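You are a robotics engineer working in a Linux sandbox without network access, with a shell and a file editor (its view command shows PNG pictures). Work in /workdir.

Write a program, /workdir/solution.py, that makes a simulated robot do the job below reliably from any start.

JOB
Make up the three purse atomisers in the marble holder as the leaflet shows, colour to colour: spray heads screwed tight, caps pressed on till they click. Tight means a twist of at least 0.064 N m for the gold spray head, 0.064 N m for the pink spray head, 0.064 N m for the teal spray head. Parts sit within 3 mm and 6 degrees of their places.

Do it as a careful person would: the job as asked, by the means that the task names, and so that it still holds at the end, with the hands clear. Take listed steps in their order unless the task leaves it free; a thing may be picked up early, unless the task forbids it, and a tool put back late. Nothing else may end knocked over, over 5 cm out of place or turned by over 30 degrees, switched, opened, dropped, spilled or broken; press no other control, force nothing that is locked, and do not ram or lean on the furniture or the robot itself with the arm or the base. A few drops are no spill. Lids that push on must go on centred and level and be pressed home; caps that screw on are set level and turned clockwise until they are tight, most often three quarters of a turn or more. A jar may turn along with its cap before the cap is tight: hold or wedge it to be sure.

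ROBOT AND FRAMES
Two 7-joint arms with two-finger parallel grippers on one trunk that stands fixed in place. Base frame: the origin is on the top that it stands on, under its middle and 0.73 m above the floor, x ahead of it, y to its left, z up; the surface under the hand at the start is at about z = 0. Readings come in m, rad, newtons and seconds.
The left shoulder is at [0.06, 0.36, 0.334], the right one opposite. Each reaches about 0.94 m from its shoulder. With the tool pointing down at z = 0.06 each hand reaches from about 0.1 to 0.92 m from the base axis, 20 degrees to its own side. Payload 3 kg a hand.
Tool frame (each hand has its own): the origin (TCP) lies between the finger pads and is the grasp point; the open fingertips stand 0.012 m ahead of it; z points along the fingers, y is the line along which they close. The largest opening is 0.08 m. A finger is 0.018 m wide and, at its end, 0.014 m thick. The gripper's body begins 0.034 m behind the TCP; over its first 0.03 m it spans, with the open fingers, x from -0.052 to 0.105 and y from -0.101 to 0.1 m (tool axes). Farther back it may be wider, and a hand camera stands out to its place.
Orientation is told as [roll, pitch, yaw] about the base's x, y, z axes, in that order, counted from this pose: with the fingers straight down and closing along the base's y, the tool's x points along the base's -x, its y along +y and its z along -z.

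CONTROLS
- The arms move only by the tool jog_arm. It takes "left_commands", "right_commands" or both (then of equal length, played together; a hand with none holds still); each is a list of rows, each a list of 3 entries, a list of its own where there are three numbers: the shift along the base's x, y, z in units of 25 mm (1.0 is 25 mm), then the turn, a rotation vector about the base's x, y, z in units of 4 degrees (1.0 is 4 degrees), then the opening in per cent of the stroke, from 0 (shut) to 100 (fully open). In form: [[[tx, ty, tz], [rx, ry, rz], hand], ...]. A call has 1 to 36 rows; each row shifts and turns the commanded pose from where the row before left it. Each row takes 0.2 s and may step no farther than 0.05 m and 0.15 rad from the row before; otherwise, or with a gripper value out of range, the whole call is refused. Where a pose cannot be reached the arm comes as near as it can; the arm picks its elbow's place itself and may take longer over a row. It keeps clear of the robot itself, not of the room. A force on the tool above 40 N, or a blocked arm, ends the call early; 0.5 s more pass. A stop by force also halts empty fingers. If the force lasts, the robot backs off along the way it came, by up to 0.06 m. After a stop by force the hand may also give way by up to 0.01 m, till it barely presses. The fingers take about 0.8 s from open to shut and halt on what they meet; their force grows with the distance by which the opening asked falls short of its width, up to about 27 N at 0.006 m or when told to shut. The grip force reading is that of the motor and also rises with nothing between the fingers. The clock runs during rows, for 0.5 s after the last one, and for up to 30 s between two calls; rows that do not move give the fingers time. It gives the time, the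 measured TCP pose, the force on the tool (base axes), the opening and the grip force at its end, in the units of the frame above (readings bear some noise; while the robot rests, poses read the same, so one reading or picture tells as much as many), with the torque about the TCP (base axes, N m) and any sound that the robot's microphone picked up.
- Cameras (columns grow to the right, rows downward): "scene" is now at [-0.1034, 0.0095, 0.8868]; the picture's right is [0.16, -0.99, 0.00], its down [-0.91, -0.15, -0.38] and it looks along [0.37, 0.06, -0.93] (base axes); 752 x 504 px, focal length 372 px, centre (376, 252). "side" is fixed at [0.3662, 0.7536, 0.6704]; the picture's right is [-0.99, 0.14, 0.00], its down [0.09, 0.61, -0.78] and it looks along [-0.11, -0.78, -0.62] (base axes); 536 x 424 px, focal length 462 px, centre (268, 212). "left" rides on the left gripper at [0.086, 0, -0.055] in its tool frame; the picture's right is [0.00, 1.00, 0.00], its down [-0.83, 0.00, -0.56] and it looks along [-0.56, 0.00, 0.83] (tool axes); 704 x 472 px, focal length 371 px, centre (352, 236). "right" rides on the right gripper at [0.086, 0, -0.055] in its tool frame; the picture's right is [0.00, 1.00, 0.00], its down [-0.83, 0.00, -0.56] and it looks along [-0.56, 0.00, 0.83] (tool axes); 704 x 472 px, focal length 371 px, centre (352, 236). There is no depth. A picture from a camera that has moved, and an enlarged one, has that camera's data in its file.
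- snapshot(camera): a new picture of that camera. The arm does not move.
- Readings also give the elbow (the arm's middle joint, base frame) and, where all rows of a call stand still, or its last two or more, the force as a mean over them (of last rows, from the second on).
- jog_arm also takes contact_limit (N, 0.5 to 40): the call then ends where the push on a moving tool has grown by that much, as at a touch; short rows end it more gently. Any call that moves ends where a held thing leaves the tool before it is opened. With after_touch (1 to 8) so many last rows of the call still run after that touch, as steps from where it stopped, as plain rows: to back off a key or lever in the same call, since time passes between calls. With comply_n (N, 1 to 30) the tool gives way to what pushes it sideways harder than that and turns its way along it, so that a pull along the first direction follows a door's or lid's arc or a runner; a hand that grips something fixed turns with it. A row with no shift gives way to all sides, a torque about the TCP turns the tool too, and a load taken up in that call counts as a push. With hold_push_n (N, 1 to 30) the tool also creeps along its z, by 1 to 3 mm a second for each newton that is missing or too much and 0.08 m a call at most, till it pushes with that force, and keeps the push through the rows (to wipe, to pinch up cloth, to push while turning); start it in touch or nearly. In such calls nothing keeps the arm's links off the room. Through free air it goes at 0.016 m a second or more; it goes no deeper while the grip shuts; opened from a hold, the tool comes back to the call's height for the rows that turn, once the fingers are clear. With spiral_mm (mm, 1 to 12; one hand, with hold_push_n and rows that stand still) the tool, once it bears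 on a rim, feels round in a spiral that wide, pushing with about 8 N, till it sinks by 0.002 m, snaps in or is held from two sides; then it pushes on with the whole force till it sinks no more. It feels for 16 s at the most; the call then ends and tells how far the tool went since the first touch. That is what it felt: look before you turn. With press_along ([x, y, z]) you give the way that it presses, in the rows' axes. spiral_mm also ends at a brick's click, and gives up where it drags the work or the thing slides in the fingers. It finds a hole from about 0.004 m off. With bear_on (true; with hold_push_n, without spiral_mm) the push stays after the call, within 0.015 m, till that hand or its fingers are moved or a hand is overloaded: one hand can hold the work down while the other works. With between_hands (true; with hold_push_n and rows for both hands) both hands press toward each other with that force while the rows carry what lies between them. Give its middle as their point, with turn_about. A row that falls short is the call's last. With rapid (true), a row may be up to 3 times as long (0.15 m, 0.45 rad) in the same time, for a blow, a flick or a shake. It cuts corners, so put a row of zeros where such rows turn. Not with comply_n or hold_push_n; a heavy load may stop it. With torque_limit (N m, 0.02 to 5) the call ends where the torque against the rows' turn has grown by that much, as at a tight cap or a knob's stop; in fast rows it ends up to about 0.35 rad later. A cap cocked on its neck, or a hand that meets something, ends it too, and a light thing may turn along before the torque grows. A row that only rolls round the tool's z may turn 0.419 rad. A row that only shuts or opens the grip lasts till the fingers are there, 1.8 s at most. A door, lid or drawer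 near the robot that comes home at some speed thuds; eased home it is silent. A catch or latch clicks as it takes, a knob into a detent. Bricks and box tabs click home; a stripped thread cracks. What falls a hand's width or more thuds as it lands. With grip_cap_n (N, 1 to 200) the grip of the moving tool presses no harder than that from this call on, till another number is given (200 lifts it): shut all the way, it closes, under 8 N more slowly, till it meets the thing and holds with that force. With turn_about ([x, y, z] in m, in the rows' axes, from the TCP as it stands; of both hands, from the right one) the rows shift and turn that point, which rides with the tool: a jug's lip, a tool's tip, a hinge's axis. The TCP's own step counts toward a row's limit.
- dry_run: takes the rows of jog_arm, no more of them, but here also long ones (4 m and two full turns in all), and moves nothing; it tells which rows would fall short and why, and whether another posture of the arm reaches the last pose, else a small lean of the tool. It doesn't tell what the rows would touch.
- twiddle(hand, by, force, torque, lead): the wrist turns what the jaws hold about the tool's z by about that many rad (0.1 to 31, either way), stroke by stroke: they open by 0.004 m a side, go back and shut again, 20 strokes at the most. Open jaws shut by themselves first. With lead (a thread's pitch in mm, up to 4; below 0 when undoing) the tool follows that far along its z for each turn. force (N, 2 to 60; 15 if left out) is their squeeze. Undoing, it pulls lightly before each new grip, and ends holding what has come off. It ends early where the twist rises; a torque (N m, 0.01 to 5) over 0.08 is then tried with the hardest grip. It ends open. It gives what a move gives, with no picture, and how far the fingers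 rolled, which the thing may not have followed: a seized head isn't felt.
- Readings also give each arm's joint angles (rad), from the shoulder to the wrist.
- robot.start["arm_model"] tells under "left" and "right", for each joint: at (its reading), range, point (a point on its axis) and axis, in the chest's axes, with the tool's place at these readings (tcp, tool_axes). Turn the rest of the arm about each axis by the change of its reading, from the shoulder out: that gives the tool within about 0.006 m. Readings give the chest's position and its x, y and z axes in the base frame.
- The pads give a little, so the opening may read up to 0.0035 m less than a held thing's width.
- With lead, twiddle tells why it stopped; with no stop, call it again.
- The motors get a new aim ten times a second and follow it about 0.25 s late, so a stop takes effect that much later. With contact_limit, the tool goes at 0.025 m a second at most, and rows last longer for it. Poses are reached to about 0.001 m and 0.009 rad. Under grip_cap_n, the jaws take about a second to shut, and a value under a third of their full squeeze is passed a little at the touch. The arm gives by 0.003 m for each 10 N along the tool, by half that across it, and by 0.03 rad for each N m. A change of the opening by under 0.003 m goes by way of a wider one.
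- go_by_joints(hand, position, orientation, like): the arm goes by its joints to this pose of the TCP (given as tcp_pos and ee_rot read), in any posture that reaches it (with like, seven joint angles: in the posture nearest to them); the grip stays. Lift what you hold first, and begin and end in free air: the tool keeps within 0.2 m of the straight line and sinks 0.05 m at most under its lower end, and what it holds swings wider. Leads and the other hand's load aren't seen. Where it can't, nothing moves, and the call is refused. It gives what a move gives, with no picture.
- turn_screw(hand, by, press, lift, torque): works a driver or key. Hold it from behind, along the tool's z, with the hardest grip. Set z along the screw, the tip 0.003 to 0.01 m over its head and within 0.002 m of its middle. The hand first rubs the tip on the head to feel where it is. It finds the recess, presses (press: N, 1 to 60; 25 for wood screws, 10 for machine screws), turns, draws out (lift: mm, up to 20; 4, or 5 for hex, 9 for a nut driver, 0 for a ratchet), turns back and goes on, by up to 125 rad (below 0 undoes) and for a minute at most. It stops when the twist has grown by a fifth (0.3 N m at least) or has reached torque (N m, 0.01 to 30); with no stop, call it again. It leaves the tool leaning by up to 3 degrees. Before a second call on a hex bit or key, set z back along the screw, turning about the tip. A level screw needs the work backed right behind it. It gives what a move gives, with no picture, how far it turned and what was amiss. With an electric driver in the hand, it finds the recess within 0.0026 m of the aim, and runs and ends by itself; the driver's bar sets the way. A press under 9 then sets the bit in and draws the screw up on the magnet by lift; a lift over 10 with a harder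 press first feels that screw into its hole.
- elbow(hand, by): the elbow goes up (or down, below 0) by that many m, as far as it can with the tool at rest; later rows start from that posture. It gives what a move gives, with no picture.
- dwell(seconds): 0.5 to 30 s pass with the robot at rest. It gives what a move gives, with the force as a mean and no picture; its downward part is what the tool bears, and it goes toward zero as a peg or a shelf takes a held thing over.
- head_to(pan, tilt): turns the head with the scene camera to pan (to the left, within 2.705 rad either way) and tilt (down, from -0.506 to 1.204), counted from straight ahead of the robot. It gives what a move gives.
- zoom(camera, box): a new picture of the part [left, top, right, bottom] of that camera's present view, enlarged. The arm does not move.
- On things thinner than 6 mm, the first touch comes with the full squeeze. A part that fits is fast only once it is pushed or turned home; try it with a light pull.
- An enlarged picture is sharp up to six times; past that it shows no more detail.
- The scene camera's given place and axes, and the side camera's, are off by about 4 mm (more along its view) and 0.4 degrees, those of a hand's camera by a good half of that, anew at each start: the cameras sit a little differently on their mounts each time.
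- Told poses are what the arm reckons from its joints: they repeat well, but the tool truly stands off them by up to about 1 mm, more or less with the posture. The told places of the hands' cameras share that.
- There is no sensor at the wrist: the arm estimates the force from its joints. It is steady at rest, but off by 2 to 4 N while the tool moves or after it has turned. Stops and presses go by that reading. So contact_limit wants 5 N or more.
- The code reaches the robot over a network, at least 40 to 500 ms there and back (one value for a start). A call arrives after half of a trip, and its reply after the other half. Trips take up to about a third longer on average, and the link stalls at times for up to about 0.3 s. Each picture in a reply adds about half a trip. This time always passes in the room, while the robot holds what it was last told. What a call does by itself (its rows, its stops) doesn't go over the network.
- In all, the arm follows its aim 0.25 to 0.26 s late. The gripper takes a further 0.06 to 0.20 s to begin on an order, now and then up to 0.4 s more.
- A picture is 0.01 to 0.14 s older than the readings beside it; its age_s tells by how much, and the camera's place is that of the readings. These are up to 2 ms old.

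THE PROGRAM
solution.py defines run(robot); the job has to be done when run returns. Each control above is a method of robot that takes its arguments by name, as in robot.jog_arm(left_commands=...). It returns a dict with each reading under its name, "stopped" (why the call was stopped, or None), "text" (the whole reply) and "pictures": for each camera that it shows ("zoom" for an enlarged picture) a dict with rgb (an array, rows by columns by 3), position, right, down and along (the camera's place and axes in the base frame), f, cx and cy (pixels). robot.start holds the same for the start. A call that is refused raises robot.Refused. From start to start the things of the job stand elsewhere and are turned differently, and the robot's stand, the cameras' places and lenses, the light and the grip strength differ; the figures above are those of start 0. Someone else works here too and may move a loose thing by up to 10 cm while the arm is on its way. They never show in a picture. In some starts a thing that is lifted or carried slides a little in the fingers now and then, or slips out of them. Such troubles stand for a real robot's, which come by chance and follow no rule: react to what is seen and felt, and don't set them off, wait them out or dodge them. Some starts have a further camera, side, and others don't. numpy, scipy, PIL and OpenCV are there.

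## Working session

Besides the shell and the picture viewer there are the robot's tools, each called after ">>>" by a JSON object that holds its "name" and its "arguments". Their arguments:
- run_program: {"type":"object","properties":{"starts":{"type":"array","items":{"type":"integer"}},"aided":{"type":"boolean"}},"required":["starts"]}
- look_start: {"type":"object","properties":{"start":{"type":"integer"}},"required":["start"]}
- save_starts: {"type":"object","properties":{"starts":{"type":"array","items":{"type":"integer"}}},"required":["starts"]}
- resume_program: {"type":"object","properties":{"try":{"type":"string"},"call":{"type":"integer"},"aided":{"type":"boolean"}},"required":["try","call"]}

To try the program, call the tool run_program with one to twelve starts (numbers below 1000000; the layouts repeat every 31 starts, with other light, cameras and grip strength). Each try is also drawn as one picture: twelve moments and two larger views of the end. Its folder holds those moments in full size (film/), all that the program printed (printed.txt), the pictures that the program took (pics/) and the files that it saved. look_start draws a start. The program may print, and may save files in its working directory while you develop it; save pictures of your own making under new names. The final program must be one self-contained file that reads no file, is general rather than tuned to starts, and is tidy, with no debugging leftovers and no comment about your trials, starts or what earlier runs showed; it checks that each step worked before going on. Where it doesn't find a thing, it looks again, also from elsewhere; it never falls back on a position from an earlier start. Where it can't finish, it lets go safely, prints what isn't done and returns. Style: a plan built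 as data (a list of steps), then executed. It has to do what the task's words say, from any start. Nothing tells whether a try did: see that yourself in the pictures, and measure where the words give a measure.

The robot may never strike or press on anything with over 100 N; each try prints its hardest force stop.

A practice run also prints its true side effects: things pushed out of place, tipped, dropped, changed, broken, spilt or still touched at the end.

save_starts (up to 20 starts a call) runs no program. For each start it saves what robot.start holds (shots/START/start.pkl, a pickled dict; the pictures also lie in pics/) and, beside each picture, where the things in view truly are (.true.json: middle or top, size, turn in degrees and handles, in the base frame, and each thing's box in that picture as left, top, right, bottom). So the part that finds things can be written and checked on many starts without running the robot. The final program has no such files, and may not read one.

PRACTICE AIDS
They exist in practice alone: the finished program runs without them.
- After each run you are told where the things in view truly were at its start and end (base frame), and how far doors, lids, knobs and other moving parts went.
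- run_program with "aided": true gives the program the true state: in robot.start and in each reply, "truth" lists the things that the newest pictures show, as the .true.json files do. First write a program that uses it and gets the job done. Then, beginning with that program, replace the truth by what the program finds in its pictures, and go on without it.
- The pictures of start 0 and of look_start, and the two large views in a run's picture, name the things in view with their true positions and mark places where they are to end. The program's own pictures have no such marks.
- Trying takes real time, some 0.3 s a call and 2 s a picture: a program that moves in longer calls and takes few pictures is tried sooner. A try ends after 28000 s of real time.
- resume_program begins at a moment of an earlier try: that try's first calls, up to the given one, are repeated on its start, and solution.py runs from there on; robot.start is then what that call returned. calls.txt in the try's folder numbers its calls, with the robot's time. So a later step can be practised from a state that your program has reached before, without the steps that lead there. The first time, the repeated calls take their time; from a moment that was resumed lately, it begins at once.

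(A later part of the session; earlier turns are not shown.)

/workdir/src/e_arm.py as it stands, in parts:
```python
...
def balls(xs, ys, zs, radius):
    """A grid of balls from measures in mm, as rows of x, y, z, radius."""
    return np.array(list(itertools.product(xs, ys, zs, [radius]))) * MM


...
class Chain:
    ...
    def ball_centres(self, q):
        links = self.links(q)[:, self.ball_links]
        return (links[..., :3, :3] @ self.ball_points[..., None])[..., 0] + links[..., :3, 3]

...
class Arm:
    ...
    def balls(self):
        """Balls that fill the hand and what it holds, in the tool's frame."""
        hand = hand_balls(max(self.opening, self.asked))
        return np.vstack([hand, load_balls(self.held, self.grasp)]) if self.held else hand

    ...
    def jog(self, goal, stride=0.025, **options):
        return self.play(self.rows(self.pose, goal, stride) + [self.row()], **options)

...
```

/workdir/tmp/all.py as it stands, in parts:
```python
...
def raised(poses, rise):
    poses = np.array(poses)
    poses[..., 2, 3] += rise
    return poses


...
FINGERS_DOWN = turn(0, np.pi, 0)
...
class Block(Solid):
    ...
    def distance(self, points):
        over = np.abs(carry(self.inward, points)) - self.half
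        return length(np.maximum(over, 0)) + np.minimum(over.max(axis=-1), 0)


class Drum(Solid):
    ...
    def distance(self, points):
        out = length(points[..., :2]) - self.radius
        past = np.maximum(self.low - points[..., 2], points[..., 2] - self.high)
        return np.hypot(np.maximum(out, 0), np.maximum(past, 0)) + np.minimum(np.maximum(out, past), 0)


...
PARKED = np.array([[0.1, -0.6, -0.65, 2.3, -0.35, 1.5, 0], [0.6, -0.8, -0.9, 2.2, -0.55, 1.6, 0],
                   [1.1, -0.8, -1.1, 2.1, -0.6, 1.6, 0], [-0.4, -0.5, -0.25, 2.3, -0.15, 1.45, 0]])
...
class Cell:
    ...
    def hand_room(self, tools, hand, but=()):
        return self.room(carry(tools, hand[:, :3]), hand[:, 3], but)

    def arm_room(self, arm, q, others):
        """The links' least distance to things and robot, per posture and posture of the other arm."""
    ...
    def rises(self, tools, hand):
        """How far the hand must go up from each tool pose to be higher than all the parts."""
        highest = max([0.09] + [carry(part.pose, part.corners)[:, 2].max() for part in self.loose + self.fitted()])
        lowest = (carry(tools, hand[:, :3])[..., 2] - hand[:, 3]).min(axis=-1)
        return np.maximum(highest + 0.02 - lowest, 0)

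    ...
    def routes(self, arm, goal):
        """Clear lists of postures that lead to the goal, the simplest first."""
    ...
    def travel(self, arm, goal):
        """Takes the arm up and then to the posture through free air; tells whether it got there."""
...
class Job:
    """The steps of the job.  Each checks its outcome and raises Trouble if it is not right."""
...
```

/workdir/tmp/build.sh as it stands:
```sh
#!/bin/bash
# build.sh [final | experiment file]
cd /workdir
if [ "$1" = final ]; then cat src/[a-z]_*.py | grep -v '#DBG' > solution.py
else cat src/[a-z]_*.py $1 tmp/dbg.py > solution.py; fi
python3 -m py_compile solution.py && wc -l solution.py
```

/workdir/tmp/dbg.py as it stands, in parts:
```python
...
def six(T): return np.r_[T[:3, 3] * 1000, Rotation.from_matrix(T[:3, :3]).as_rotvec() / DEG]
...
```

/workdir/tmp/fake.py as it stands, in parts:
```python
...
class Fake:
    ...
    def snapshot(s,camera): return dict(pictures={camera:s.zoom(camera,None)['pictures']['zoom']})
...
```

```bash
cd /workdir; ls runs/030_start1228 | head; wc -l runs/030_start1228/calls.txt; sed -n 150,330p runs/030_start1228/calls.txt | cut -c1-220
```

```text
calls.txt
film
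film.png
pics
printed.txt
solution.py
473 runs/030_start1228/calls.txt
150 249.9 s jog_arm
151 252.6 s jog_arm
152 255.5 s go_by_joints
153 255.6 s dry_run
154 257.3 s jog_arm
155 257.4 s zoom
156 259.0 s jog_arm
157 259.0 s zoom
158 260.6 s jog_arm
159 267.3 s jog_arm
160 268.6 s jog_arm
161 269.7 s jog_arm
162 271.1 s jog_arm
163 271.2 s zoom
164 275.2 s go_by_joints
165 275.2 s dry_run
166 276.8 s jog_arm
167 276.9 s zoom
168 278.5 s jog_arm
169 279.9 s jog_arm
170 281.3 s jog_arm
171 284.1 s jog_arm
172 285.6 s jog_arm
173 288.3 s jog_arm
174 291.1 s go_by_joints
175 291.2 s dry_run
176 293.0 s jog_arm
177 293.1 s zoom
178 294.6 s jog_arm
179 296.0 s jog_arm
180 297.4 s jog_arm
181 297.4 s zoom
182 298.9 s jog_arm
183 300.3 s jog_arm
184 301.7 s jog_arm
185 308.1 s jog_arm
186 309.3 s jog_arm
187 310.5 s jog_arm
188 311.9 s jog_arm
189 311.9 s zoom
190 326.3 s go_by_joints
191 328.4 s go_by_joints
192 332.0 s go_by_joints
193 332.0 s dry_run
194 333.8 s jog_arm
195 333.9 s zoom
196 335.4 s jog_arm
197 336.8 s jog_arm
198 338.2 s jog_arm
199 343.3 s jog_arm
200 344.7 s jog_arm
201 347.8 s jog_arm
202 349.9 s go_by_joints
203 352.2 s go_by_joints
204 352.3 s dry_run
205 357.3 s jog_arm
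206 361.9 s jog_arm
207 363.1 s jog_arm
208 365.5 s jog_arm
209 373.9 s jog_arm
210 375.9 s jog_arm
211 376.8 s jog_arm
212 377.8 s jog_arm
213 378.7 s jog_arm
214 381.0 s go_by_joints
215 382.0 s jog_arm
216 382.9 s jog_arm
217 383.9 s jog_arm
218 384.8 s jog_arm
219 386.0 s jog_arm
220 386.9 s jog_arm
221 387.9 s jog_arm
222 388.8 s jog_arm
223 389.8 s jog_arm
224 390.5 s go_by_joints
225 391.4 s jog_arm
226 392.3 s jog_arm
227 393.3 s jog_arm
228 394.2 s jog_arm
229 395.2 s jog_arm
230 396.2 s jog_arm
231 397.1 s jog_arm
232 398.1 s jog_arm
233 398.9 s go_by_joints
234 399.8 s jog_arm
235 400.8 s jog_arm
236 401.7 s jog_arm
237 402.6 s jog_arm
238 403.6 s jog_arm
239 404.5 s jog_arm
240 405.4 s jog_arm
241 406.4 s jog_arm
242 407.2 s go_by_joints
243 408.1 s jog_arm
244 409.1 s jog_arm
245 410.0 s jog_arm
246 410.9 s jog_arm
247 411.9 s jog_arm
248 412.8 s jog_arm
249 413.8 s jog_arm
250 414.7 s jog_arm
251 415.5 s go_by_joints
252 416.4 s jog_arm
253 417.4 s jog_arm
254 418.3 s jog_arm
255 419.3 s jog_arm
256 420.2 s jog_arm
257 421.2 s jog_arm
258 422.1 s jog_arm
259 423.1 s jog_arm
260 423.9 s go_by_joints
261 424.8 s jog_arm
262 425.7 s jog_arm
263 426.6 s jog_arm
264 427.6 s jog_arm
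265 428.5 s jog_arm
266 429.5 s jog_arm
267 430.4 s jog_arm
268 431.4 s jog_arm
269 432.2 s go_by_joints
270 433.1 s jog_arm
271 434.1 s jog_arm
272 435.1 s jog_arm
273 436.0 s jog_arm
274 437.0 s jog_arm
275 438.1 s jog_arm
276 439.1 s jog_arm
277 440.0 s jog_arm
278 440.8 s go_by_joints
279 441.7 s jog_arm
280 442.7 s jog_arm
281 443.6 s jog_arm
282 444.6 s jog_arm
283 445.6 s jog_arm
284 446.6 s jog_arm
285 447.5 s jog_arm
286 448.4 s jog_arm
287 449.2 s go_by_joints
288 450.2 s jog_arm
289 451.1 s jog_arm
290 452.0 s jog_arm
291 453.0 s jog_arm
292 453.9 s jog_arm
293 454.9 s jog_arm
294 455.8 s jog_arm
295 456.7 s jog_arm
296 457.5 s go_by_joints
297 458.5 s jog_arm
298 459.4 s jog_arm
299 460.4 s jog_arm
300 461.3 s jog_arm
301 462.3 s jog_arm
302 463.2 s jog_arm
303 464.2 s jog_arm
304 465.2 s jog_arm
305 466.0 s go_by_joints
306 466.9 s jog_arm
307 467.8 s jog_arm
308 468.8 s jog_arm
309 469.7 s jog_arm
310 470.6 s jog_arm
311 471.6 s jog_arm
312 472.6 s jog_arm
313 473.5 s jog_arm
314 474.3 s go_by_joints
315 475.2 s jog_arm
316 476.2 s jog_arm
317 477.1 s jog_arm
318 478.1 s jog_arm
319 480.9 s go_by_joints
320 483.0 s go_by_joints
321 483.0 s dry_run
322 484.4 s jog_arm
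323 484.5 s zoom
324 486.0 s jog_arm
325 487.6 s jog_arm
326 489.0 s jog_arm
327 493.8 s jog_arm
328 495.2 s jog_arm
329 496.4 s jog_arm
330 498.5 s jog_arm
```

View /workdir/runs/030_start1228/film.png

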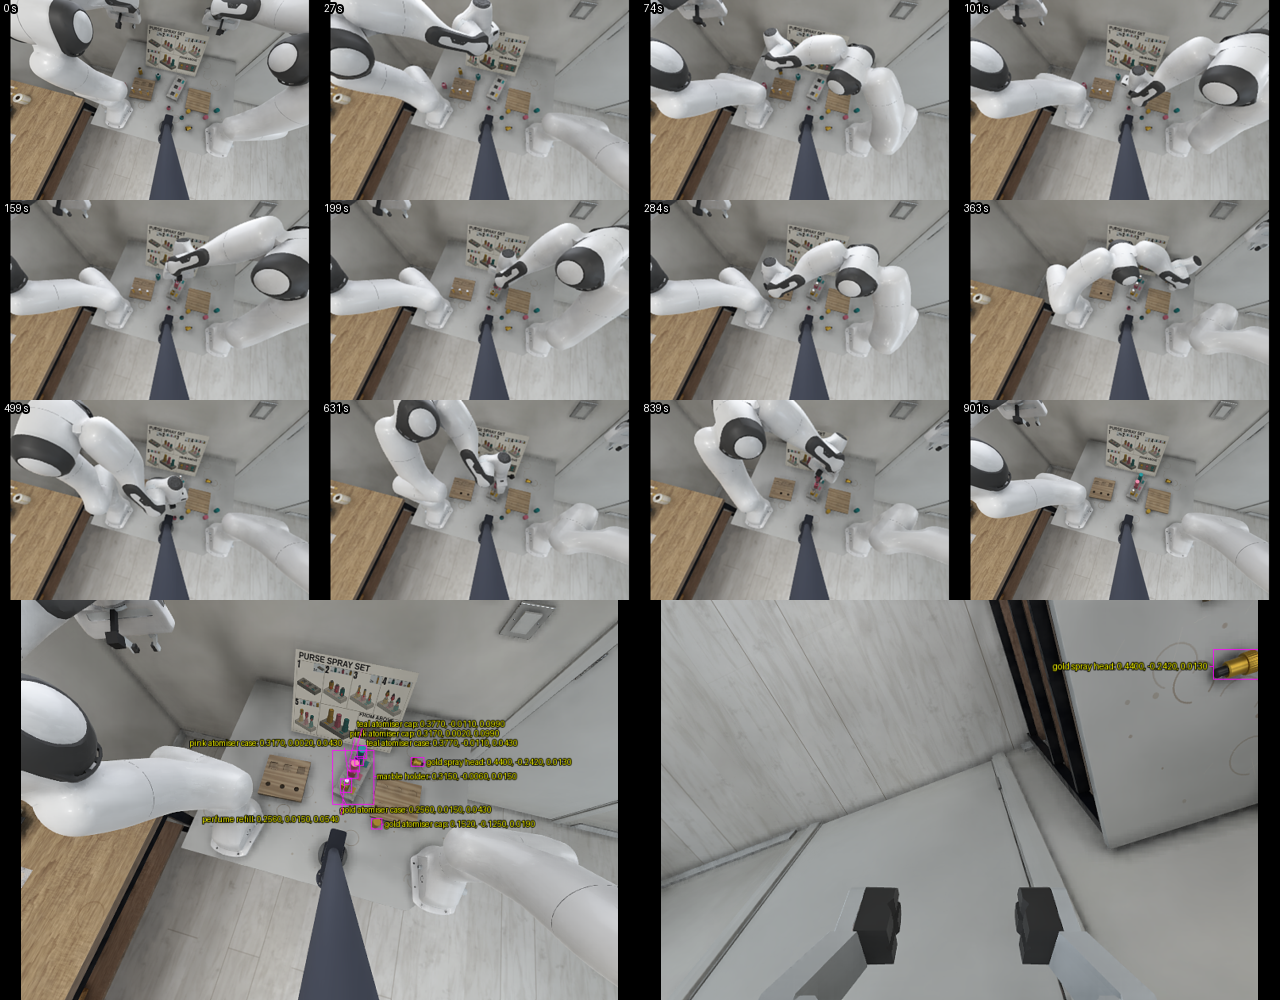

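```bash
cd /workdir; cat tmp/dbg.py; cat > tmp/x24.py <<'E'

ATTEMPTS = 2
_plan = make_plan
def make_plan():
    return _plan()[:8]
E
tmp/build.sh tmp/x24.py
```

```text
import sys, pickle, time
np.set_printoptions(precision=2, suppress=True, linewidth=200)
STATE = {"truth": [], "n": 0, "calls": 0, "t": 0}
def six(T): return np.r_[T[:3, 3] * 1000, Rotation.from_matrix(T[:3, :3]).as_rotvec() / DEG]
def compare(t, tag=""):
    c = [x for x in STATE["truth"] if t.kind in x["name"].split() and (t.colour or "") in x["name"]]
    mid = carry(t.pose, [0, 0, 0.042]) if t.kind == "refill" else t.middle
    s = f"  {tag} {t.colour} {t.kind} at {(mid * 1000).round(1)} tilt {tilt(t.pose) / DEG:.1f}"
    if c:
        x = min(c, key=lambda x: length(t.middle - x["centre"]))
        s += f" | err {((mid - x['centre']) * 1000).round(1)} true tilt {x['tilt']}"
        if t.kind in ("case", "holder"): s += f" dyaw {(heading(t.pose[:, 0]) / DEG - x['yaw'] + 45) % 90 - 45:.1f}"
        else: s += f" yaw {x['yaw']}"
        s += "".join(f" {k}={v}" for k, v in x.items() if k not in ("name", "centre", "size", "yaw", "tilt", "foot_top_z", "box"))
    print(s)
def show(v, things, tag, others=()):
    im = np.clip(v.rgb[..., ::-1] * 1.2, 0, 255).astype(np.uint8).copy()
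    for t in things:
        seen = inverse(v.pose) @ t.pose
        P, n, pa = outline(v, t.shape, seen, [o for o in [*others, *things] if o is not t])
        if not len(P): continue
        fl = v.flatten(carry(seen, P)); o, s = find_edges(v, fl, n, pa, 3)
        for a, c, d in zip(fl, o, s):
            cv2.circle(im, tuple(np.round(a * 16).astype(int)), 12, (0, 255, 0) if d > 0.035 and abs(c) < 1.5 else (0, 0, 255), -1, cv2.LINE_AA, 4)
    STATE["n"] += 1
    name = f"v{STATE['calls']:03d}_{STATE['n']:03d}_{tag}"
    cv2.imwrite(name + ".jpg", im)
    pickle.dump(dict(png=cv2.imencode(".png", v.rgb)[1], f=v.f, centre=v.centre, pose=v.pose, told=v.told, white=v.white,
                     riders=[(r.pose, r.corners[:, 1].max() * 2 - 0.056) for r in v.riders], truth=STATE["truth"],
                     things=[(t.kind, t.colour, t.pose) for t in things], others=[(t.kind, t.colour, t.pose) for t in others]), open(name + ".pkl", "wb"))
class Spy:
    def __init__(s, robot):
        s.robot = robot; s.start = robot.start; s.Refused = robot.Refused; STATE["truth"] = robot.start.get("truth") or []
        for c in ("left", "right", "scene"):
            if c not in s.start["pictures"]: s.start["pictures"][c] = s.snapshot(camera=c)["pictures"][c]
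    def __getattr__(s, name):
        def call(**k):
            STATE["calls"] += 1
            r = getattr(s.robot, name)(**k)
            if r.get("truth"): STATE["truth"] = r["truth"]
            if "time_s" in r:
                STATE["t"] = r["time_s"]
                side = k.get("hand") or ("left" if "left_commands" in k else "right")
                extra = [l for l in r["text"].split("\n") if not l.startswith(("left_", "right_", "chest", "head", "time_s", "left joints allow", "right joints allow"))]
                opts = {a: b for a, b in k.items() if a not in ("left_commands", "right_commands", "position", "orientation", "like", "hand")}
                if extra or opts or r["stopped"]:
                    print(f"    #{STATE['calls']} t{r['time_s']} {name} {side[0]} {opts} p{np.array(r[side + '_tcp_pos']) * 1000} F{r[side + '_ft_force']} M{r[side + '_moment']} o{r[side + '_opening'] * 1000:.1f} g{r[side + '_finger_force']}", extra or r["stopped"] or "")
            return r
        return call
_run = run
def run(robot):
    t = time.time(); out = sys.stdout; sys.stdout = open("log.txt", "w", buffering=1)
    try:
        _run(Spy(robot))
    finally:
        print("real", round(time.time() - t), "cpu", round(time.process_time())); sys.stdout = out
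        print("".join(l for l in open("log.txt") if l.startswith(("!", "real", "Not done", "All ")))[-900:])
1893 solution.py
```

>>> {"name": "run_program", "arguments": {"starts": [1228], "aided": true}}

```text
start 1228: the program ran to its end; ended at 413 s after 230 calls; force stops 0; side effects: none; picture: runs/031_start1228/film.png
truly, at the start (base frame, m): marble holder middle [0.315, -0.006, 0.015], turned -12.0 degrees; gold atomiser case middle [0.378, 0.308, 0.035], turned -147.0 degrees; perfume refill middle [0.2, 0.304, 0.046], turned -87.0 degrees; pink atomiser case middle [0.223, 0.386, 0.035], turned 19.0 degrees; perfume refill middle [0.203, 0.248, 0.046], turned -87.0 degrees; teal atomiser case middle [0.364, 0.156, 0.035], turned -40.0 degrees; perfume refill middle [0.206, 0.192, 0.046], turned -87.0 degrees; gold spray head middle [0.039, -0.155, 0.013], turned -127.0 degrees; gold atomiser cap middle [0.152, -0.125, 0.019], turned 82.0 degrees; pink spray head middle [0.145, 0.016, 0.022], turned 47.0 degrees; pink atomiser cap middle [0.142, -0.253, 0.019], turned 147.0 degrees; teal spray head middle [0.099, -0.091, 0.022], turned -70.0 degrees; teal atomiser cap middle [0.214, -0.325, 0.019], turned -101.0 degrees; purse spray leaflet middle [0.555, 0.082, 0.133], turned -90.0 degrees; refill board middle [0.243, 0.25, 0.008], turned -87.0 degrees
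truly, at the end (base frame, m): marble holder middle [0.315, -0.006, 0.015], turned -12.0 degrees; gold atomiser case middle [0.256, 0.015, 0.043], turned 168.0 degrees; perfume refill middle [0.2, 0.304, 0.046], turned -87.0 degrees; pink atomiser case middle [0.394, 0.332, 0.035], turned -32.0 degrees; perfume refill middle [0.378, -0.012, 0.054], turned 159.0 degrees; teal atomiser case middle [0.378, -0.012, 0.043], turned -102.0 degrees; perfume refill middle [0.255, 0.015, 0.054], turned -76.0 degrees; gold spray head middle [0.256, 0.015, 0.093], turned 50.0 degrees; gold atomiser cap middle [0.152, -0.125, 0.019], turned 82.0 degrees; pink spray head middle [0.145, 0.016, 0.022], turned 47.0 degrees; pink atomiser cap middle [0.142, -0.253, 0.019], turned 147.0 degrees; teal spray head middle [0.099, -0.091, 0.022], turned -70.0 degrees; teal atomiser cap middle [0.214, -0.325, 0.019], turned -101.0 degrees
! 65 fit the case of the pink atomiser the case lies otherwise than it seemed
! 87 fit the case of the pink atomiser the case is not seen in the fingers
Not done: fit the case of the pink atomiser (the case is not seen in the fingers).
Not done: fit the refill of the pink atomiser (an earlier step failed).
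! moving gold head 101 to 101 lean -90
real 550 cpu 62
```

```bash
cd /workdir; grep -n "== fit the case of the pink" -A75 runs/031_start1228/log.txt | cut -c1-260 | head -110; cat > tmp/x25.py <<'E'

def run(robot):
    job = Job(robot)
    cell = job.cell
    for a in cell.arms: print(a.side, a.q, six(a.pose @ FINGERS_DOWN), a.opening)
    print(robot.start["text"])
    arm = cell.arms[0]
    for k in range(3):
        print("rise", cell.rises(arm.pose, arm.balls()))
        r = arm.jog(raised(arm.pose, 0.03), 0.015)
        print(r["text"])
E
tmp/build.sh tmp/x25.py
```

```text
50:== fit the case of the pink atomiser 59
51-take right [ -0.    -1.03  74.82  15.69 -15.69  89.  ] 0.65
52-   pink case at [222.  386.5  35.1] tilt 0.1 | err [-1.   0.5  0.1] true tilt 0 dyaw -0.4
53-! 65 fit the case of the pink atomiser the case lies otherwise than it seemed
54-holder fits [[np.float64(0.977860312557786)], [np.float64(0.977860312557786)], [np.float64(0.977860312557786)]]
55-   None holder at [314.8  -5.5  15. ] tilt 0.1 | err [-0.2  0.5 -0. ] true tilt 0 dyaw -0.3
56-cap way pink 0.92 0.02
57-cap way teal 0.88 0.03
58-cap way gold 0.95 0.03
59-  1.00 pink cap at [ 140.7 -251.7   18.5] tilt 0.0 | err [-1.3  1.3 -0.5] true tilt 0 yaw 147.0
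60-  0.97 teal cap at [ 212.4 -323.6   18.5] tilt 0.0 | err [-1.6  1.4 -0.5] true tilt 0 yaw -101.0
61-  0.92 gold head at [  38.8 -154.2   12.8] tilt 101.0 | err [-0.2  0.8 -0.2] true tilt 101 yaw -127.0
62-  0.92 teal head at [ 98.4 -90.8  22.1] tilt 0.0 | err [-0.6  0.2  0.1] true tilt 0 yaw -70.0
63-  0.91 gold cap at [ 152.  -124.5   18.5] tilt 0.0 | err [-0.   0.5 -0.5] true tilt 0 yaw 82.0
64-  0.85 pink head at [144.5  17.2  22.2] tilt 0.0 | err [-0.5  1.2  0.2] true tilt 0 yaw 47.0
65-  0.72 teal case at [364.8 156.8  35. ] tilt 0.0 | err [ 0.8  0.8 -0. ] true tilt 0 dyaw -2.7
66-  0.61 None refill at [205.8 192.9  46. ] tilt 0.0 | err [-0.2  0.9 -0. ] true tilt 0 yaw -87.0
67-  0.57 None refill at [200.4 305.4  46. ] tilt 0.0 | err [ 0.4  1.4 -0. ] true tilt 0 yaw -87.0
68-  0.54 None refill at [203.2 249.2  46. ] tilt 0.0 | err [ 0.2  1.2 -0. ] true tilt 0 yaw -87.0
69-  0.49 pink case at [224.1 388.   35. ] tilt 0.0 | err [ 1.1  2.  -0. ] true tilt 0 dyaw 0.8
70:== fit the case of the pink atomiser 72
71-take right [  0.51  -0.89  74.82  20.91 -12.07 118.57] 0.67
72-   pink case at [221.9 386.7  35.1] tilt 0.1 | err [-1.1  0.7  0.1] true tilt 0 dyaw -0.2
73-    #81 t136.8 jog_arm r {'contact_limit': 8} p[222.8 386.4  74.4] F[-0.5, 0.8, -0.4] M[-0.08, -0.02, 0.07] o43.8 g0.1 
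74-    #82 t138.2 jog_arm r {'grip_cap_n': 200} p[222.8 386.4  74.2] F[-0.4, 0.7, -0.2] M[-0.08, -0.03, 0.05] o26.9 g31.0 
75-    #86 t147.4 jog_arm r {'contact_limit': 8} p[317.1   2.4 122.6] F[-1.0, 0.6, -0.6] M[-0.06, -0.19, 0.28] o26.9 g30.9 
76-held 0.3 0 0 -25 [-0.13  0.15  0.17 -0.05  0.05  0.01]
77-! 87 fit the case of the pink atomiser the case is not seen in the fingers
78-Not done: fit the case of the pink atomiser (the case is not seen in the fingers).
79-    #91 t160.5 jog_arm r {'contact_limit': 8} p[400.2 339.   88.9] F[0.8, 0.3, 1.4] M[-0.13, 0.06, 0.25] o26.9 g31.3 
80-    #92 t164.6 jog_arm r {'contact_limit': 6} p[400.1 339.6  73.8] F[-1.8, 0.3, -0.5] M[0.07, -0.27, -0.09] o26.9 g31.3 ["stopped in row 17 (right hand): the force on the tool changed by as much as was asked; the commanded pose now lies on the row's line, a
81-holder fits [[np.float64(0.977860312557786)], [np.float64(0.977860312557786)], [np.float64(0.977860312557786)]]
82-   None holder at [314.8  -5.4  15. ] tilt 0.1 | err [-0.2  0.6 -0. ] true tilt 0 dyaw -0.3
83-cap way pink 0.92 0.03
84-cap way teal 0.88 0.03
85-cap way gold 0.95 0.03
86-  1.00 pink cap at [ 140.7 -251.7   18.5] tilt 0.0 | err [-1.3  1.3 -0.5] true tilt 0 yaw 147.0
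87-  0.96 teal cap at [ 212.4 -323.6   18.5] tilt 0.0 | err [-1.6  1.4 -0.5] true tilt 0 yaw -101.0
88-  0.92 gold head at [  38.8 -154.1   12.8] tilt 101.0 | err [-0.2  0.9 -0.2] true tilt 101 yaw -127.0
89-  0.92 teal head at [ 98.5 -90.8  22.1] tilt 0.0 | err [-0.5  0.2  0.1] true tilt 0 yaw -70.0
90-  0.91 gold cap at [ 152.  -124.5   18.5] tilt 0.0 | err [ 0.   0.5 -0.5] true tilt 0 yaw 82.0
91-  0.83 pink head at [144.5  17.3  22.2] tilt 0.0 | err [-0.5  1.3  0.2] true tilt 0 yaw 47.0
92-  0.81 pink case at [395.2 333.7  35. ] tilt 0.0 | err [ 1.2  1.7 -0. ] true tilt 0 dyaw 0.5
93-  0.73 teal case at [364.8 156.8  35. ] tilt 0.0 | err [ 0.8  0.8 -0. ] true tilt 0 dyaw -2.3
94-  0.61 None refill at [205.8 192.9  46. ] tilt 0.0 | err [-0.2  0.9 -0. ] true tilt 0 yaw -87.0
95-  0.56 None refill at [203.2 249.2  46. ] tilt 0.0 | err [ 0.2  1.2 -0. ] true tilt 0 yaw -87.0
96-  0.54 None refill at [200.4 305.4  46. ] tilt 0.0 | err [ 0.4  1.4 -0. ] true tilt 0 yaw -87.0
97-== fit the case of the teal atomiser 103
98-take right [ 0. -0. 50.  0. -0. 90.] 0.82
99-   teal case at [363.4 156.7  34.9] tilt 0.0 | err [-0.6  0.7 -0.1] true tilt 0 dyaw -0.3
100-    #112 t202.1 jog_arm r {'contact_limit': 8} p[363.9 156.6  49.7] F[-0.4, -1.6, 1.2] M[0.16, 0.02, 0.04] o38.1 g0.1 
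101-    #113 t203.2 jog_arm r {'grip_cap_n': 200} p[363.8 156.6  49.7] F[-0.6, -1.5, 1.4] M[0.16, 0.01, 0.04] o27.5 g31.0 
102-    #117 t211.3 jog_arm r {'contact_limit': 8} p[376.9 -10.7  98.6] F[0.2, 0.0, -1.9] M[0.08, 0.02, 0.07] o27.5 g31.0 
103-held 0.99 0 0 0 [-0.04  0.21 -0.17 -0.15  0.   -0.04]
104-base [np.float64(0.9677266703597306)]
105-   teal case at [377.  -10.1  83.6] tilt 0.4 | err [ 0.   0.9 -0.4] true tilt 0 dyaw -0.2
106-   None holder at [314.8  -5.   15. ] tilt 0.1 | err [-0.2  1.  -0. ] true tilt 0 dyaw -0.3
107-change 14.72 miss [-0.55 -0.37 -0.32 -0.5   0.13  0.01]
108-held 0.99 0 0 0 [ 0.    0.06 -0.08 -0.05 -0.   -0.07]
109-base [np.float64(1.0)]
110-   teal case at [377.5  -9.8  69.2] tilt 0.6 | err [-0.5  1.2  0.2] true tilt 0 dyaw -0.4
111-   None holder at [314.7  -5.2  15. ] tilt 0.1 | err [-0.3  0.8 -0. ] true tilt 0 dyaw -0.4
112-change 0.87 miss [-0.07 -0.47  0.16  0.2   0.35 -0.  ]
113-    #126 t223.4 jog_arm r {'contact_limit': 7} p[377.4 -11.3  57.6] F[-0.9, -1.4, 1.1] M[0.25, -0.05, 0.02] o27.5 g31.2 ["stopped in row 13 (right hand): the force on the tool changed by as much as was asked; the commanded pose now lies on the row's line, 
114-short -0.2
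115-seat [np.float64(0.8212401733731985)] [ 0.52  0.25 -0.08  0.34 -0.03 -0.11]
116-   teal case at [377.5 -10.9  42.9] tilt 0.3 | err [-0.5  1.1 -0.1] true tilt 0 dyaw -0.4
117-== fit the refill of the gold atomiser 129
118-take right [  0.   0.  76.   0.  -0. 120.] 0.87
119-   None refill at [205.2 192.8  45.9] tilt 0.0 | err [-0.8  0.8 -0.1] true tilt 0 yaw -87.0
120-    #138 t240.3 jog_arm r {'contact_limit': 8} p[204.7 192.7  80.2] F[-0.4, -0.2, 0.9] M[-0.04, -0.14, 0.12] o26.2 g0.1 
121-    #139 t241.9 jog_arm r {'grip_cap_n': 18} p[205.1 192.9  80.3] F[-0.1, -0.8, 0.1] M[0.04, -0.07, 0.11] o16.3 g17.8 
122-    #143 t248.1 jog_arm r {'contact_limit': 8} p[256.3  16.  173.1] F[0.1, 1.3, -0.1] M[-0.16, 0.0, -0.09] o16.3 g18.3 
123-held 1.0 0 0 0 [ 0.37 -0.14  0.22 -0.08 -0.37  0.04]
124-base [np.float64(0.9144162447148855)]
125-   None refill at [256.6  15.9 139. ] tilt 0.3 | err [-0.4  0.9 -0. ] true tilt 0 yaw -74.0
126-   gold case at [256.1  15.4  42.9] tilt 0.1 | err [ 0.1  0.4 -0.1] true tilt 0 dyaw -0.6
127-change 15.05 miss [0.48 0.31 0.27 0.2  0.19 0.23]
128-held 0.98 0 0 0 [ 0.18 -0.25  0.08 -0.1  -0.11  0.03]
129-base [np.float64(0.9044743012700186)]
130-   None refill at [256.5  14.8 123.7] tilt 0.4 | err [-0.5  0.8 -0.3] true tilt 0 yaw -75.0
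131-   gold case at [256.   15.2  42.9] tilt 0.0 | err [ 0.   0.2 -0.1] true tilt 0 dyaw -0.7
132-change 0.96 miss [0.41 0.36 0.71 0.24 0.33 0.1 ]
133-    #152 t263.4 jog_arm r {'contact_limit': 7} p[255.8  15.8  90.4] F[0.3, 0.1, -2.0] M[0.09, -0.06, -0.07] o16.3 g17.9 ["stopped in row 30 (right hand): the force on the tool changed by as much as was asked; the commanded pose now lies on the row's line, 
134-    #153 t264.5 jog_arm r {'contact_limit': 7} p[256.   15.9  90.4] F[0.6, 1.3, 0.4] M[-0.07, 0.08, -0.04] o16.3 g17.8 ["stopped in row 3 (right hand): the force on the tool changed by as much as was asked; the commanded pose now lies on the row's line, as
135-short 3.1
136-seat [np.float64(0.9416326049082333)] [ 0.66 -0.68 -0.61 -0.09 -0.1   0.22]
137-   None refill at [256.3  14.9  53.4] tilt 0.2 | err [-0.7  0.9 -0.6] true tilt 0 yaw -75.0
138-Not done: fit the refill of the pink atomiser (an earlier step failed).
139-== fit the refill of the teal atomiser 156
140-take right [  0.   0.  76.   0.  -0. 120.] 0.88
141-   None refill at [201.9 248.4  45.9] tilt 0.0 | err [-1.1  0.4 -0.1] true tilt 0 yaw -87.0
142-    #164 t279.0 jog_arm r {'contact_limit': 8} p[202.  248.5  80.1] F[-1.4, 0.2, 0.1] M[0.01, -0.05, 0.09] o25.9 g0.1 
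143-    #165 t280.6 jog_arm r {'grip_cap_n': 18} p[201.9 248.6  80.2] F[-1.3, 0.1, -0.7] M[0.0, -0.01, 0.08] o16.3 g18.3 
144-    #169 t287.9 jog_arm r {'contact_limit': 8} p[377.4 -10.8 172.3] F[-0.7, 0.5, -1.0] M[0.01, -0.24, 0.03] o16.3 g17.5 
145-held 1.0 0 0 0 [ 0.21  0.1   0.22 -0.12 -0.15 -0.01]
1899 solution.py
```

>>> {"name": "resume_program", "arguments": {"try": "030_start1228", "call": 210, "aided": true}}

```text
start 1228: the program ran to its end; ended at 380 s after 6 calls; force stops 0; side effects: none; picture: runs/032_start1228/film.png
truly, at the start (base frame, m): marble holder middle [0.315, -0.006, 0.015], turned -12.0 degrees; gold atomiser case middle [0.378, 0.308, 0.035], turned -147.0 degrees; perfume refill middle [0.2, 0.304, 0.046], turned -87.0 degrees; pink atomiser case middle [0.223, 0.386, 0.035], turned 19.0 degrees; perfume refill middle [0.203, 0.248, 0.046], turned -87.0 degrees; teal atomiser case middle [0.364, 0.156, 0.035], turned -40.0 degrees; perfume refill middle [0.206, 0.192, 0.046], turned -87.0 degrees; gold spray head middle [0.039, -0.155, 0.013], turned -127.0 degrees; gold atomiser cap middle [0.152, -0.125, 0.019], turned 82.0 degrees; pink spray head middle [0.145, 0.016, 0.022], turned 47.0 degrees; pink atomiser cap middle [0.142, -0.253, 0.019], turned 147.0 degrees; teal spray head middle [0.099, -0.091, 0.022], turned -70.0 degrees; teal atomiser cap middle [0.214, -0.325, 0.019], turned -101.0 degrees; purse spray leaflet middle [0.555, 0.082, 0.133], turned -90.0 degrees; refill board middle [0.243, 0.25, 0.008], turned -87.0 degrees
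truly, at the end (base frame, m): marble holder middle [0.315, -0.006, 0.015], turned -12.0 degrees; gold atomiser case middle [0.256, 0.015, 0.043], turned -13.0 degrees; perfume refill middle [0.378, -0.011, 0.054], turned -41.0 degrees; pink atomiser case middle [0.316, 0.002, 0.043], turned 78.0 degrees; perfume refill middle [0.317, 0.002, 0.054], turned 158.0 degrees; teal atomiser case middle [0.378, -0.011, 0.043], turned 168.0 degrees; perfume refill middle [0.256, 0.015, 0.054], turned -24.0 degrees; gold spray head middle [0.44, -0.242, 0.013], turned -156.0 degrees; gold atomiser cap middle [0.152, -0.125, 0.019], turned 82.0 degrees; pink spray head middle [0.145, 0.016, 0.022], turned 47.0 degrees; pink atomiser cap middle [0.142, -0.253, 0.019], turned 147.0 degrees; teal spray head middle [0.099, -0.091, 0.022], turned -70.0 degrees; teal atomiser cap middle [0.214, -0.325, 0.019], turned -101.0 degrees
real 9 cpu 1
```

```bash
cd /workdir; cut -c1-400 runs/032_start1228/log.txt | grep -v "^right\|^chest\|^head"; ls runs/031_start1228 | grep lost
```

```text
left [ 1.41 -0.18  0.21  1.29 -1.14  1.    0.37] [ 128.9  -167.9   940.5    -5.66  -92.71  -61.18] 0.0326
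time_s: 375.3
left_tcp_pos: [0.1289, -0.1679, 0.9405]
left_ee_rot: [1.484, -0.953, -2.238]
left_ft_force: [0.9, -0.6, -3.1]
left_moment: [-0.52, -0.52, 0.04]
left_opening: 0.0326
left_finger_force: 0.1
left_joint angles: [1.408, -0.18, 0.211, 1.292, -1.14, 1.004, 0.367]
left_elbow: [0.047, 0.3349, 0.6591]
left hand out of reach, approached as far as the arm can: row 7 (row 7: the arm would meet the robot's body; short by 0.007 m and 0.017 rad)
left joints allow a turn about the tool's z of: [4.014, -1.571]
rise 0.0
time_s: 377.1
left_tcp_pos: [0.1291, -0.1673, 0.9705]
left_ee_rot: [1.482, -0.953, -2.238]
left_ft_force: [1.5, 2.0, -3.2]
left_moment: [-0.48, -0.51, -0.25]
left_opening: 0.0326
left_finger_force: 0.1
left_joint angles: [1.412, -0.098, 0.237, 1.119, -1.122, 1.061, 0.279]
left_elbow: [0.0491, 0.308, 0.6559]
left joints allow a turn about the tool's z of: [3.84, -1.745]
rise 0.0
time_s: 379.6
left_tcp_pos: [0.129, -0.1674, 0.9999]
left_ee_rot: [1.482, -0.953, -2.236]
left_ft_force: [2.0, -0.6, -3.0]
left_moment: [-0.35, -0.54, -0.1]
left_opening: 0.0326
left_finger_force: 0.0
left_joint angles: [0.579, 0.072, 1.241, 0.876, -1.257, 1.189, 0.194]
left_elbow: [0.0578, 0.268, 0.6468]
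left joints allow a turn about the tool's z of: [3.84, -0.873]
rise 0.0
    #6 t380.4 jog_arm l {} p[ 128.3 -167.3 1000. ] F[2.7, 0.3, -3.1] M[-0.42, -0.52, -0.31] o32.6 g0.0 ["left hand out of reach, approached as far as the arm can: row 1 (row 1: the arm would meet the robot's body; short by 0.01 m and 0.0 rad)"]
time_s: 380.4
left_tcp_pos: [0.1283, -0.1673, 1.0]
left_ee_rot: [1.484, -0.953, -2.238]
left_ft_force: [2.7, 0.3, -3.1]
left_moment: [-0.42, -0.52, -0.31]
left_opening: 0.0326
left_finger_force: 0.0
left_joint angles: [0.579, 0.07, 1.241, 0.878, -1.257, 1.189, 0.194]
left_elbow: [0.0578, 0.268, 0.6468]
left hand out of reach, approached as far as the arm can: row 1 (row 1: the arm would meet the robot's body; short by 0.01 m and 0.0 rad)
left joints allow a turn about the tool's z of: [3.84, -0.175]
real 9 cpu 1
v087_009_lost.jpg
v087_009_lost.pkl
```

```bash
cd /workdir; cat > tmp/x25.py <<'E'

def run(robot):
    job = Job(robot)
    cell = job.cell
    arm = cell.arms[0]
    print(robot.start["pictures"]["scene"]["position"])
    for a in cell.arms: print(a.side, a.q, six(a.pose @ FINGERS_DOWN), a.opening)
    c = arm.chain.ball_centres(arm.q[None])[0]
    for p, r, l in zip(c, arm.chain.ball_radii, arm.chain.ball_links): print(l, p, r, cell.fixtures[0].distance(p[None]) - r)
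    print("room", cell.arm_room(arm, arm.q[None], cell.arms[1].q[None]), cell.hand_room(arm.pose, arm.balls()))
    robot.snapshot(camera="scene")
    try: robot.snapshot(camera="side")
    except Exception as e: print(e)
    for r in itertools.islice(cell.routes(arm, PARKED[0]), 4): print("route", np.array(r))
    print(cell.travel(arm, PARKED[0]))
    print(arm.q)
E
tmp/build.sh tmp/x25.py; ls runs/030_start1228/film runs/032_start1228/film
```

```text
1904 solution.py
runs/030_start1228/film:
00_0s.png
01_27s.png
02_74s.png
03_101s.png
04_159s.png
05_199s.png
06_284s.png
07_363s.png
08_499s.png
09_631s.png
10_839s.png
11_901s.png

runs/032_start1228/film:
00_0s.png
01_18s.png
02_47s.png
03_74s.png
04_93s.png
05_116s.png
06_159s.png
07_189s.png
08_224s.png
09_267s.png
10_345s.png
11_380s.png
```

>>> {"name": "resume_program", "arguments": {"try": "030_start1228", "call": 210, "aided": true}}

```text
start 1228: the program ran to its end; ended at 380 s after 13 calls; force stops 0; side effects: none; picture: runs/033_start1228/film.png
truly, at the start (base frame, m): marble holder middle [0.315, -0.006, 0.015], turned -12.0 degrees; gold atomiser case middle [0.378, 0.308, 0.035], turned -147.0 degrees; perfume refill middle [0.2, 0.304, 0.046], turned -87.0 degrees; pink atomiser case middle [0.223, 0.386, 0.035], turned 19.0 degrees; perfume refill middle [0.203, 0.248, 0.046], turned -87.0 degrees; teal atomiser case middle [0.364, 0.156, 0.035], turned -40.0 degrees; perfume refill middle [0.206, 0.192, 0.046], turned -87.0 degrees; gold spray head middle [0.039, -0.155, 0.013], turned -127.0 degrees; gold atomiser cap middle [0.152, -0.125, 0.019], turned 82.0 degrees; pink spray head middle [0.145, 0.016, 0.022], turned 47.0 degrees; pink atomiser cap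 middle [0.142, -0.253, 0.019], turned 147.0 degrees; teal spray head middle [0.099, -0.091, 0.022], turned -70.0 degrees; teal atomiser cap middle [0.214, -0.325, 0.019], turned -101.0 degrees; purse spray leaflet middle [0.555, 0.082, 0.133], turned -90.0 degrees; refill board middle [0.243, 0.25, 0.008], turned -87.0 degrees
truly, at the end (base frame, m): marble holder middle [0.315, -0.006, 0.015], turned -12.0 degrees; gold atomiser case middle [0.256, 0.015, 0.043], turned -13.0 degrees; perfume refill middle [0.378, -0.011, 0.054], turned -41.0 degrees; pink atomiser case middle [0.316, 0.002, 0.043], turned 78.0 degrees; perfume refill middle [0.317, 0.002, 0.054], turned 158.0 degrees; teal atomiser case middle [0.378, -0.011, 0.043], turned 168.0 degrees; perfume refill middle [0.256, 0.015, 0.054], turned -24.0 degrees; gold spray head middle [0.44, -0.242, 0.013], turned -156.0 degrees; gold atomiser cap middle [0.152, -0.125, 0.019], turned 82.0 degrees; pink spray head middle [0.145, 0.016, 0.022], turned 47.0 degrees; pink atomiser cap middle [0.142, -0.253, 0.019], turned 147.0 degrees; teal spray head middle [0.099, -0.091, 0.022], turned -70.0 degrees; teal atomiser cap middle [0.214, -0.325, 0.019], turned -101.0 degrees
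41311635 [ 1.44  0.23  0.6   0.5  -1.42  1.35  0.01] [ 1.41 -0.18  0.21  1.29 -1.14  1.    0.37]
! refused left [ 1.44  0.23  0.6   0.5  -1.42  1.35  0.02] [ 1.41 -0.18  0.21  1.29 -1.14  1.    0.37] it found no way there; nothing moved
! strayed left 0.14886136303065034 [ 1.44  0.23  0.6   0.5  -1.42  1.35  0.02] [ 1.41 -0.18  0.21  1.29 -1.14  1.    0.37]
! refused left [ 1.44  0.23  0.6   0.5  -1.42  1.35  0.02] [ 1.41 -0.18  0.21  1.29 -1.14  1.    0.37] it found no way there; nothing moved
! strayed left 0.14886136303065034 [ 1.44  0.23  0.6   0.5  -1.42  1.35  0.02] [ 1.41 -0.18  0.21  1.29 -1.14  1.    0.37]
! refused left [ 1.44  0.23  0.6   0.5  -1.42  1.35  0.02] [ 1.41 -0.18  0.21  1.29 -1.14  1.    0.37] it found no way there; nothing moved
! strayed left 0.14886136303065034 [ 1.44  0.23  0.6   0.5  -1.42  1.35  0.02] [ 1.41 -0.18  0.21  1.29 -1.14  1.    0.37]
real 12 cpu 1
```

```bash
cd /workdir; cut -c1-600 runs/033_start1228/log.txt
```

```text
[-0.11  0.01  0.88]
left [ 1.41 -0.18  0.21  1.29 -1.14  1.    0.37] [ 128.9  -167.9   940.5    -5.66  -92.71  -61.18] 0.0326
right [ 1.05 -0.74 -1.09  2.1  -0.55  1.57 -0.04] [ 485.   -504.9   403.4     4.92    6.5    12.58] 0.0275
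1 [0.06 0.36 0.25] 0.062 [0.28]
1 [0.06 0.36 0.18] 0.062 [0.27]
1 [-0.01  0.35  0.33] 0.062 [0.26]
1 [0.04 0.36 0.33] 0.062 [0.28]
1 [0.08 0.36 0.33] 0.062 [0.3]
1 [0.13 0.37 0.33] 0.062 [0.32]
2 [0.06 0.37 0.41] 0.066 [0.3]
2 [0.06 0.39 0.47] 0.066 [0.32]
2 [0.05 0.4  0.54] 0.066 [0.33]
2 [0.05 0.41 0.6 ] 0.066 [0.34]
3 [-0.01  0.34  0.66] 0.062 [0.27]
3 [0.05 0.33 0.66] 0.062 [0.28]
3 [0.1  0.33 0.66] 0.062 [0.31]
4 [0.04 0.33 0.75] 0.06 [0.29]
4 [0.04 0.28 0.78] 0.06 [0.25]
4 [0.04 0.22 0.81] 0.06 [0.21]
5 [0.01 0.15 0.79] 0.045 [0.15]
5 [0.  0.1 0.8] 0.045 [0.11]
5 [-0.    0.05  0.81] 0.045 [0.09]
5 [-0.01 -0.    0.84] 0.045 [0.09]
5 [0.05 0.19 0.87] 0.045 [0.21]
5 [0.06 0.15 0.91] 0.045 [0.2]
5 [0.06 0.11 0.94] 0.045 [0.19]
5 [0.06 0.06 0.97] 0.045 [0.19]
6 [0.02 0.03 0.9 ] 0.058 [0.12]
6 [ 0.01 -0.06  0.95] 0.05 [0.13]
6 [-0.02 -0.03  0.95] 0.05 [0.1]
6 [-0.05 -0.    0.95] 0.05 [0.07]
room [[0.03]] 0.03
route [[ 1.44  0.23  0.6   0.5  -1.42  1.35  0.01]
 [ 0.14 -0.52 -0.58  1.87 -0.28  1.86 -0.04]
 [ 0.1  -0.6  -0.65  2.3  -0.35  1.5   0.  ]]
route [[ 0.78 -0.42 -0.09  1.82 -0.85  1.32  0.44]
 [ 0.1  -0.6  -0.65  2.3  -0.35  1.5   0.  ]]
route [[ 1.53  0.21  0.31  0.55 -1.21  1.25  0.05]
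 [ 0.78 -0.42 -0.09  1.82 -0.85  1.32  0.44]
 [ 0.12 -0.58 -0.6   2.09 -0.31  1.69 -0.02]
 [ 0.1  -0.6  -0.65  2.3  -0.35  1.5   0.  ]]
route [[ 0.48 -0.55 -0.34  1.73 -0.66  1.48  0.16]
 [ 0.1  -0.6  -0.65  2.3  -0.35  1.5   0.  ]]
! refused left [ 1.44  0.23  0.6   0.5  -1.42  1.35  0.01] [ 1.41 -0.18  0.21  1.29 -1.14  1.    0.37] it found no way there; nothing moved
    #7 t376.9 jog_arm l {} p[ 129.1 -167.8  940.5] F[1.7, 0.6, -2.6] M[-0.41, -0.53, -0.13] o32.6 g0.1 ["left hand out of reach, approached as far as the arm can: row 1 (row 1: the arm would meet the robot's body; short by 0.018 m and 0.035 rad)"]
! strayed left 0.14911730741311635 [ 1.44  0.23  0.6   0.5  -1.42  1.35  0.01] [ 1.41 -0.18  0.21  1.29 -1.14  1.    0.37]
! refused left [ 1.44  0.23  0.6   0.5  -1.42  1.35  0.02] [ 1.41 -0.18  0.21  1.29 -1.14  1.    0.37] it found no way there; nothing moved
    #9 t377.8 jog_arm l {} p[ 129.  -167.8  940.6] F[1.9, 0.8, -2.8] M[-0.45, -0.55, -0.18] o32.6 g0.0 ["left hand out of reach, approached as far as the arm can: row 1 (row 1: the arm would meet the robot's body; short by 0.02 m and 0.017 rad)"]
! strayed left 0.14886136303065034 [ 1.44  0.23  0.6   0.5  -1.42  1.35  0.02] [ 1.41 -0.18  0.21  1.29 -1.14  1.    0.37]
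! refused left [ 1.44  0.23  0.6   0.5  -1.42  1.35  0.02] [ 1.41 -0.18  0.21  1.29 -1.14  1.    0.37] it found no way there; nothing moved
    #11 t378.7 jog_arm l {} p[ 129.  -167.8  940.6] F[2.2, 0.7, -2.6] M[-0.45, -0.54, -0.17] o32.6 g0.0 ["left hand out of reach, approached as far as the arm can: row 1 (row 1: the arm would meet the robot's body; short by 0.02 m and 0.017 rad)"]
! strayed left 0.14886136303065034 [ 1.44  0.23  0.6   0.5  -1.42  1.35  0.02] [ 1.41 -0.18  0.21  1.29 -1.14  1.    0.37]
! refused left [ 1.44  0.23  0.6   0.5  -1.42  1.35  0.02] [ 1.41 -0.18  0.21  1.29 -1.14  1.    0.37] it found no way there; nothing moved
    #13 t379.6 jog_arm l {} p[ 129.  -167.8  940.6] F[2.1, 0.6, -3.1] M[-0.47, -0.6, -0.18] o32.6 g0.0 ["left hand out of reach, approached as far as the arm can: row 1 (row 1: the arm would meet the robot's body; short by 0.02 m and 0.017 rad)"]
! strayed left 0.14886136303065034 [ 1.44  0.23  0.6   0.5  -1.42  1.35  0.02] [ 1.41 -0.18  0.21  1.29 -1.14  1.    0.37]
False
[ 1.41 -0.18  0.21  1.29 -1.14  1.    0.37]
real 12 cpu 1
```

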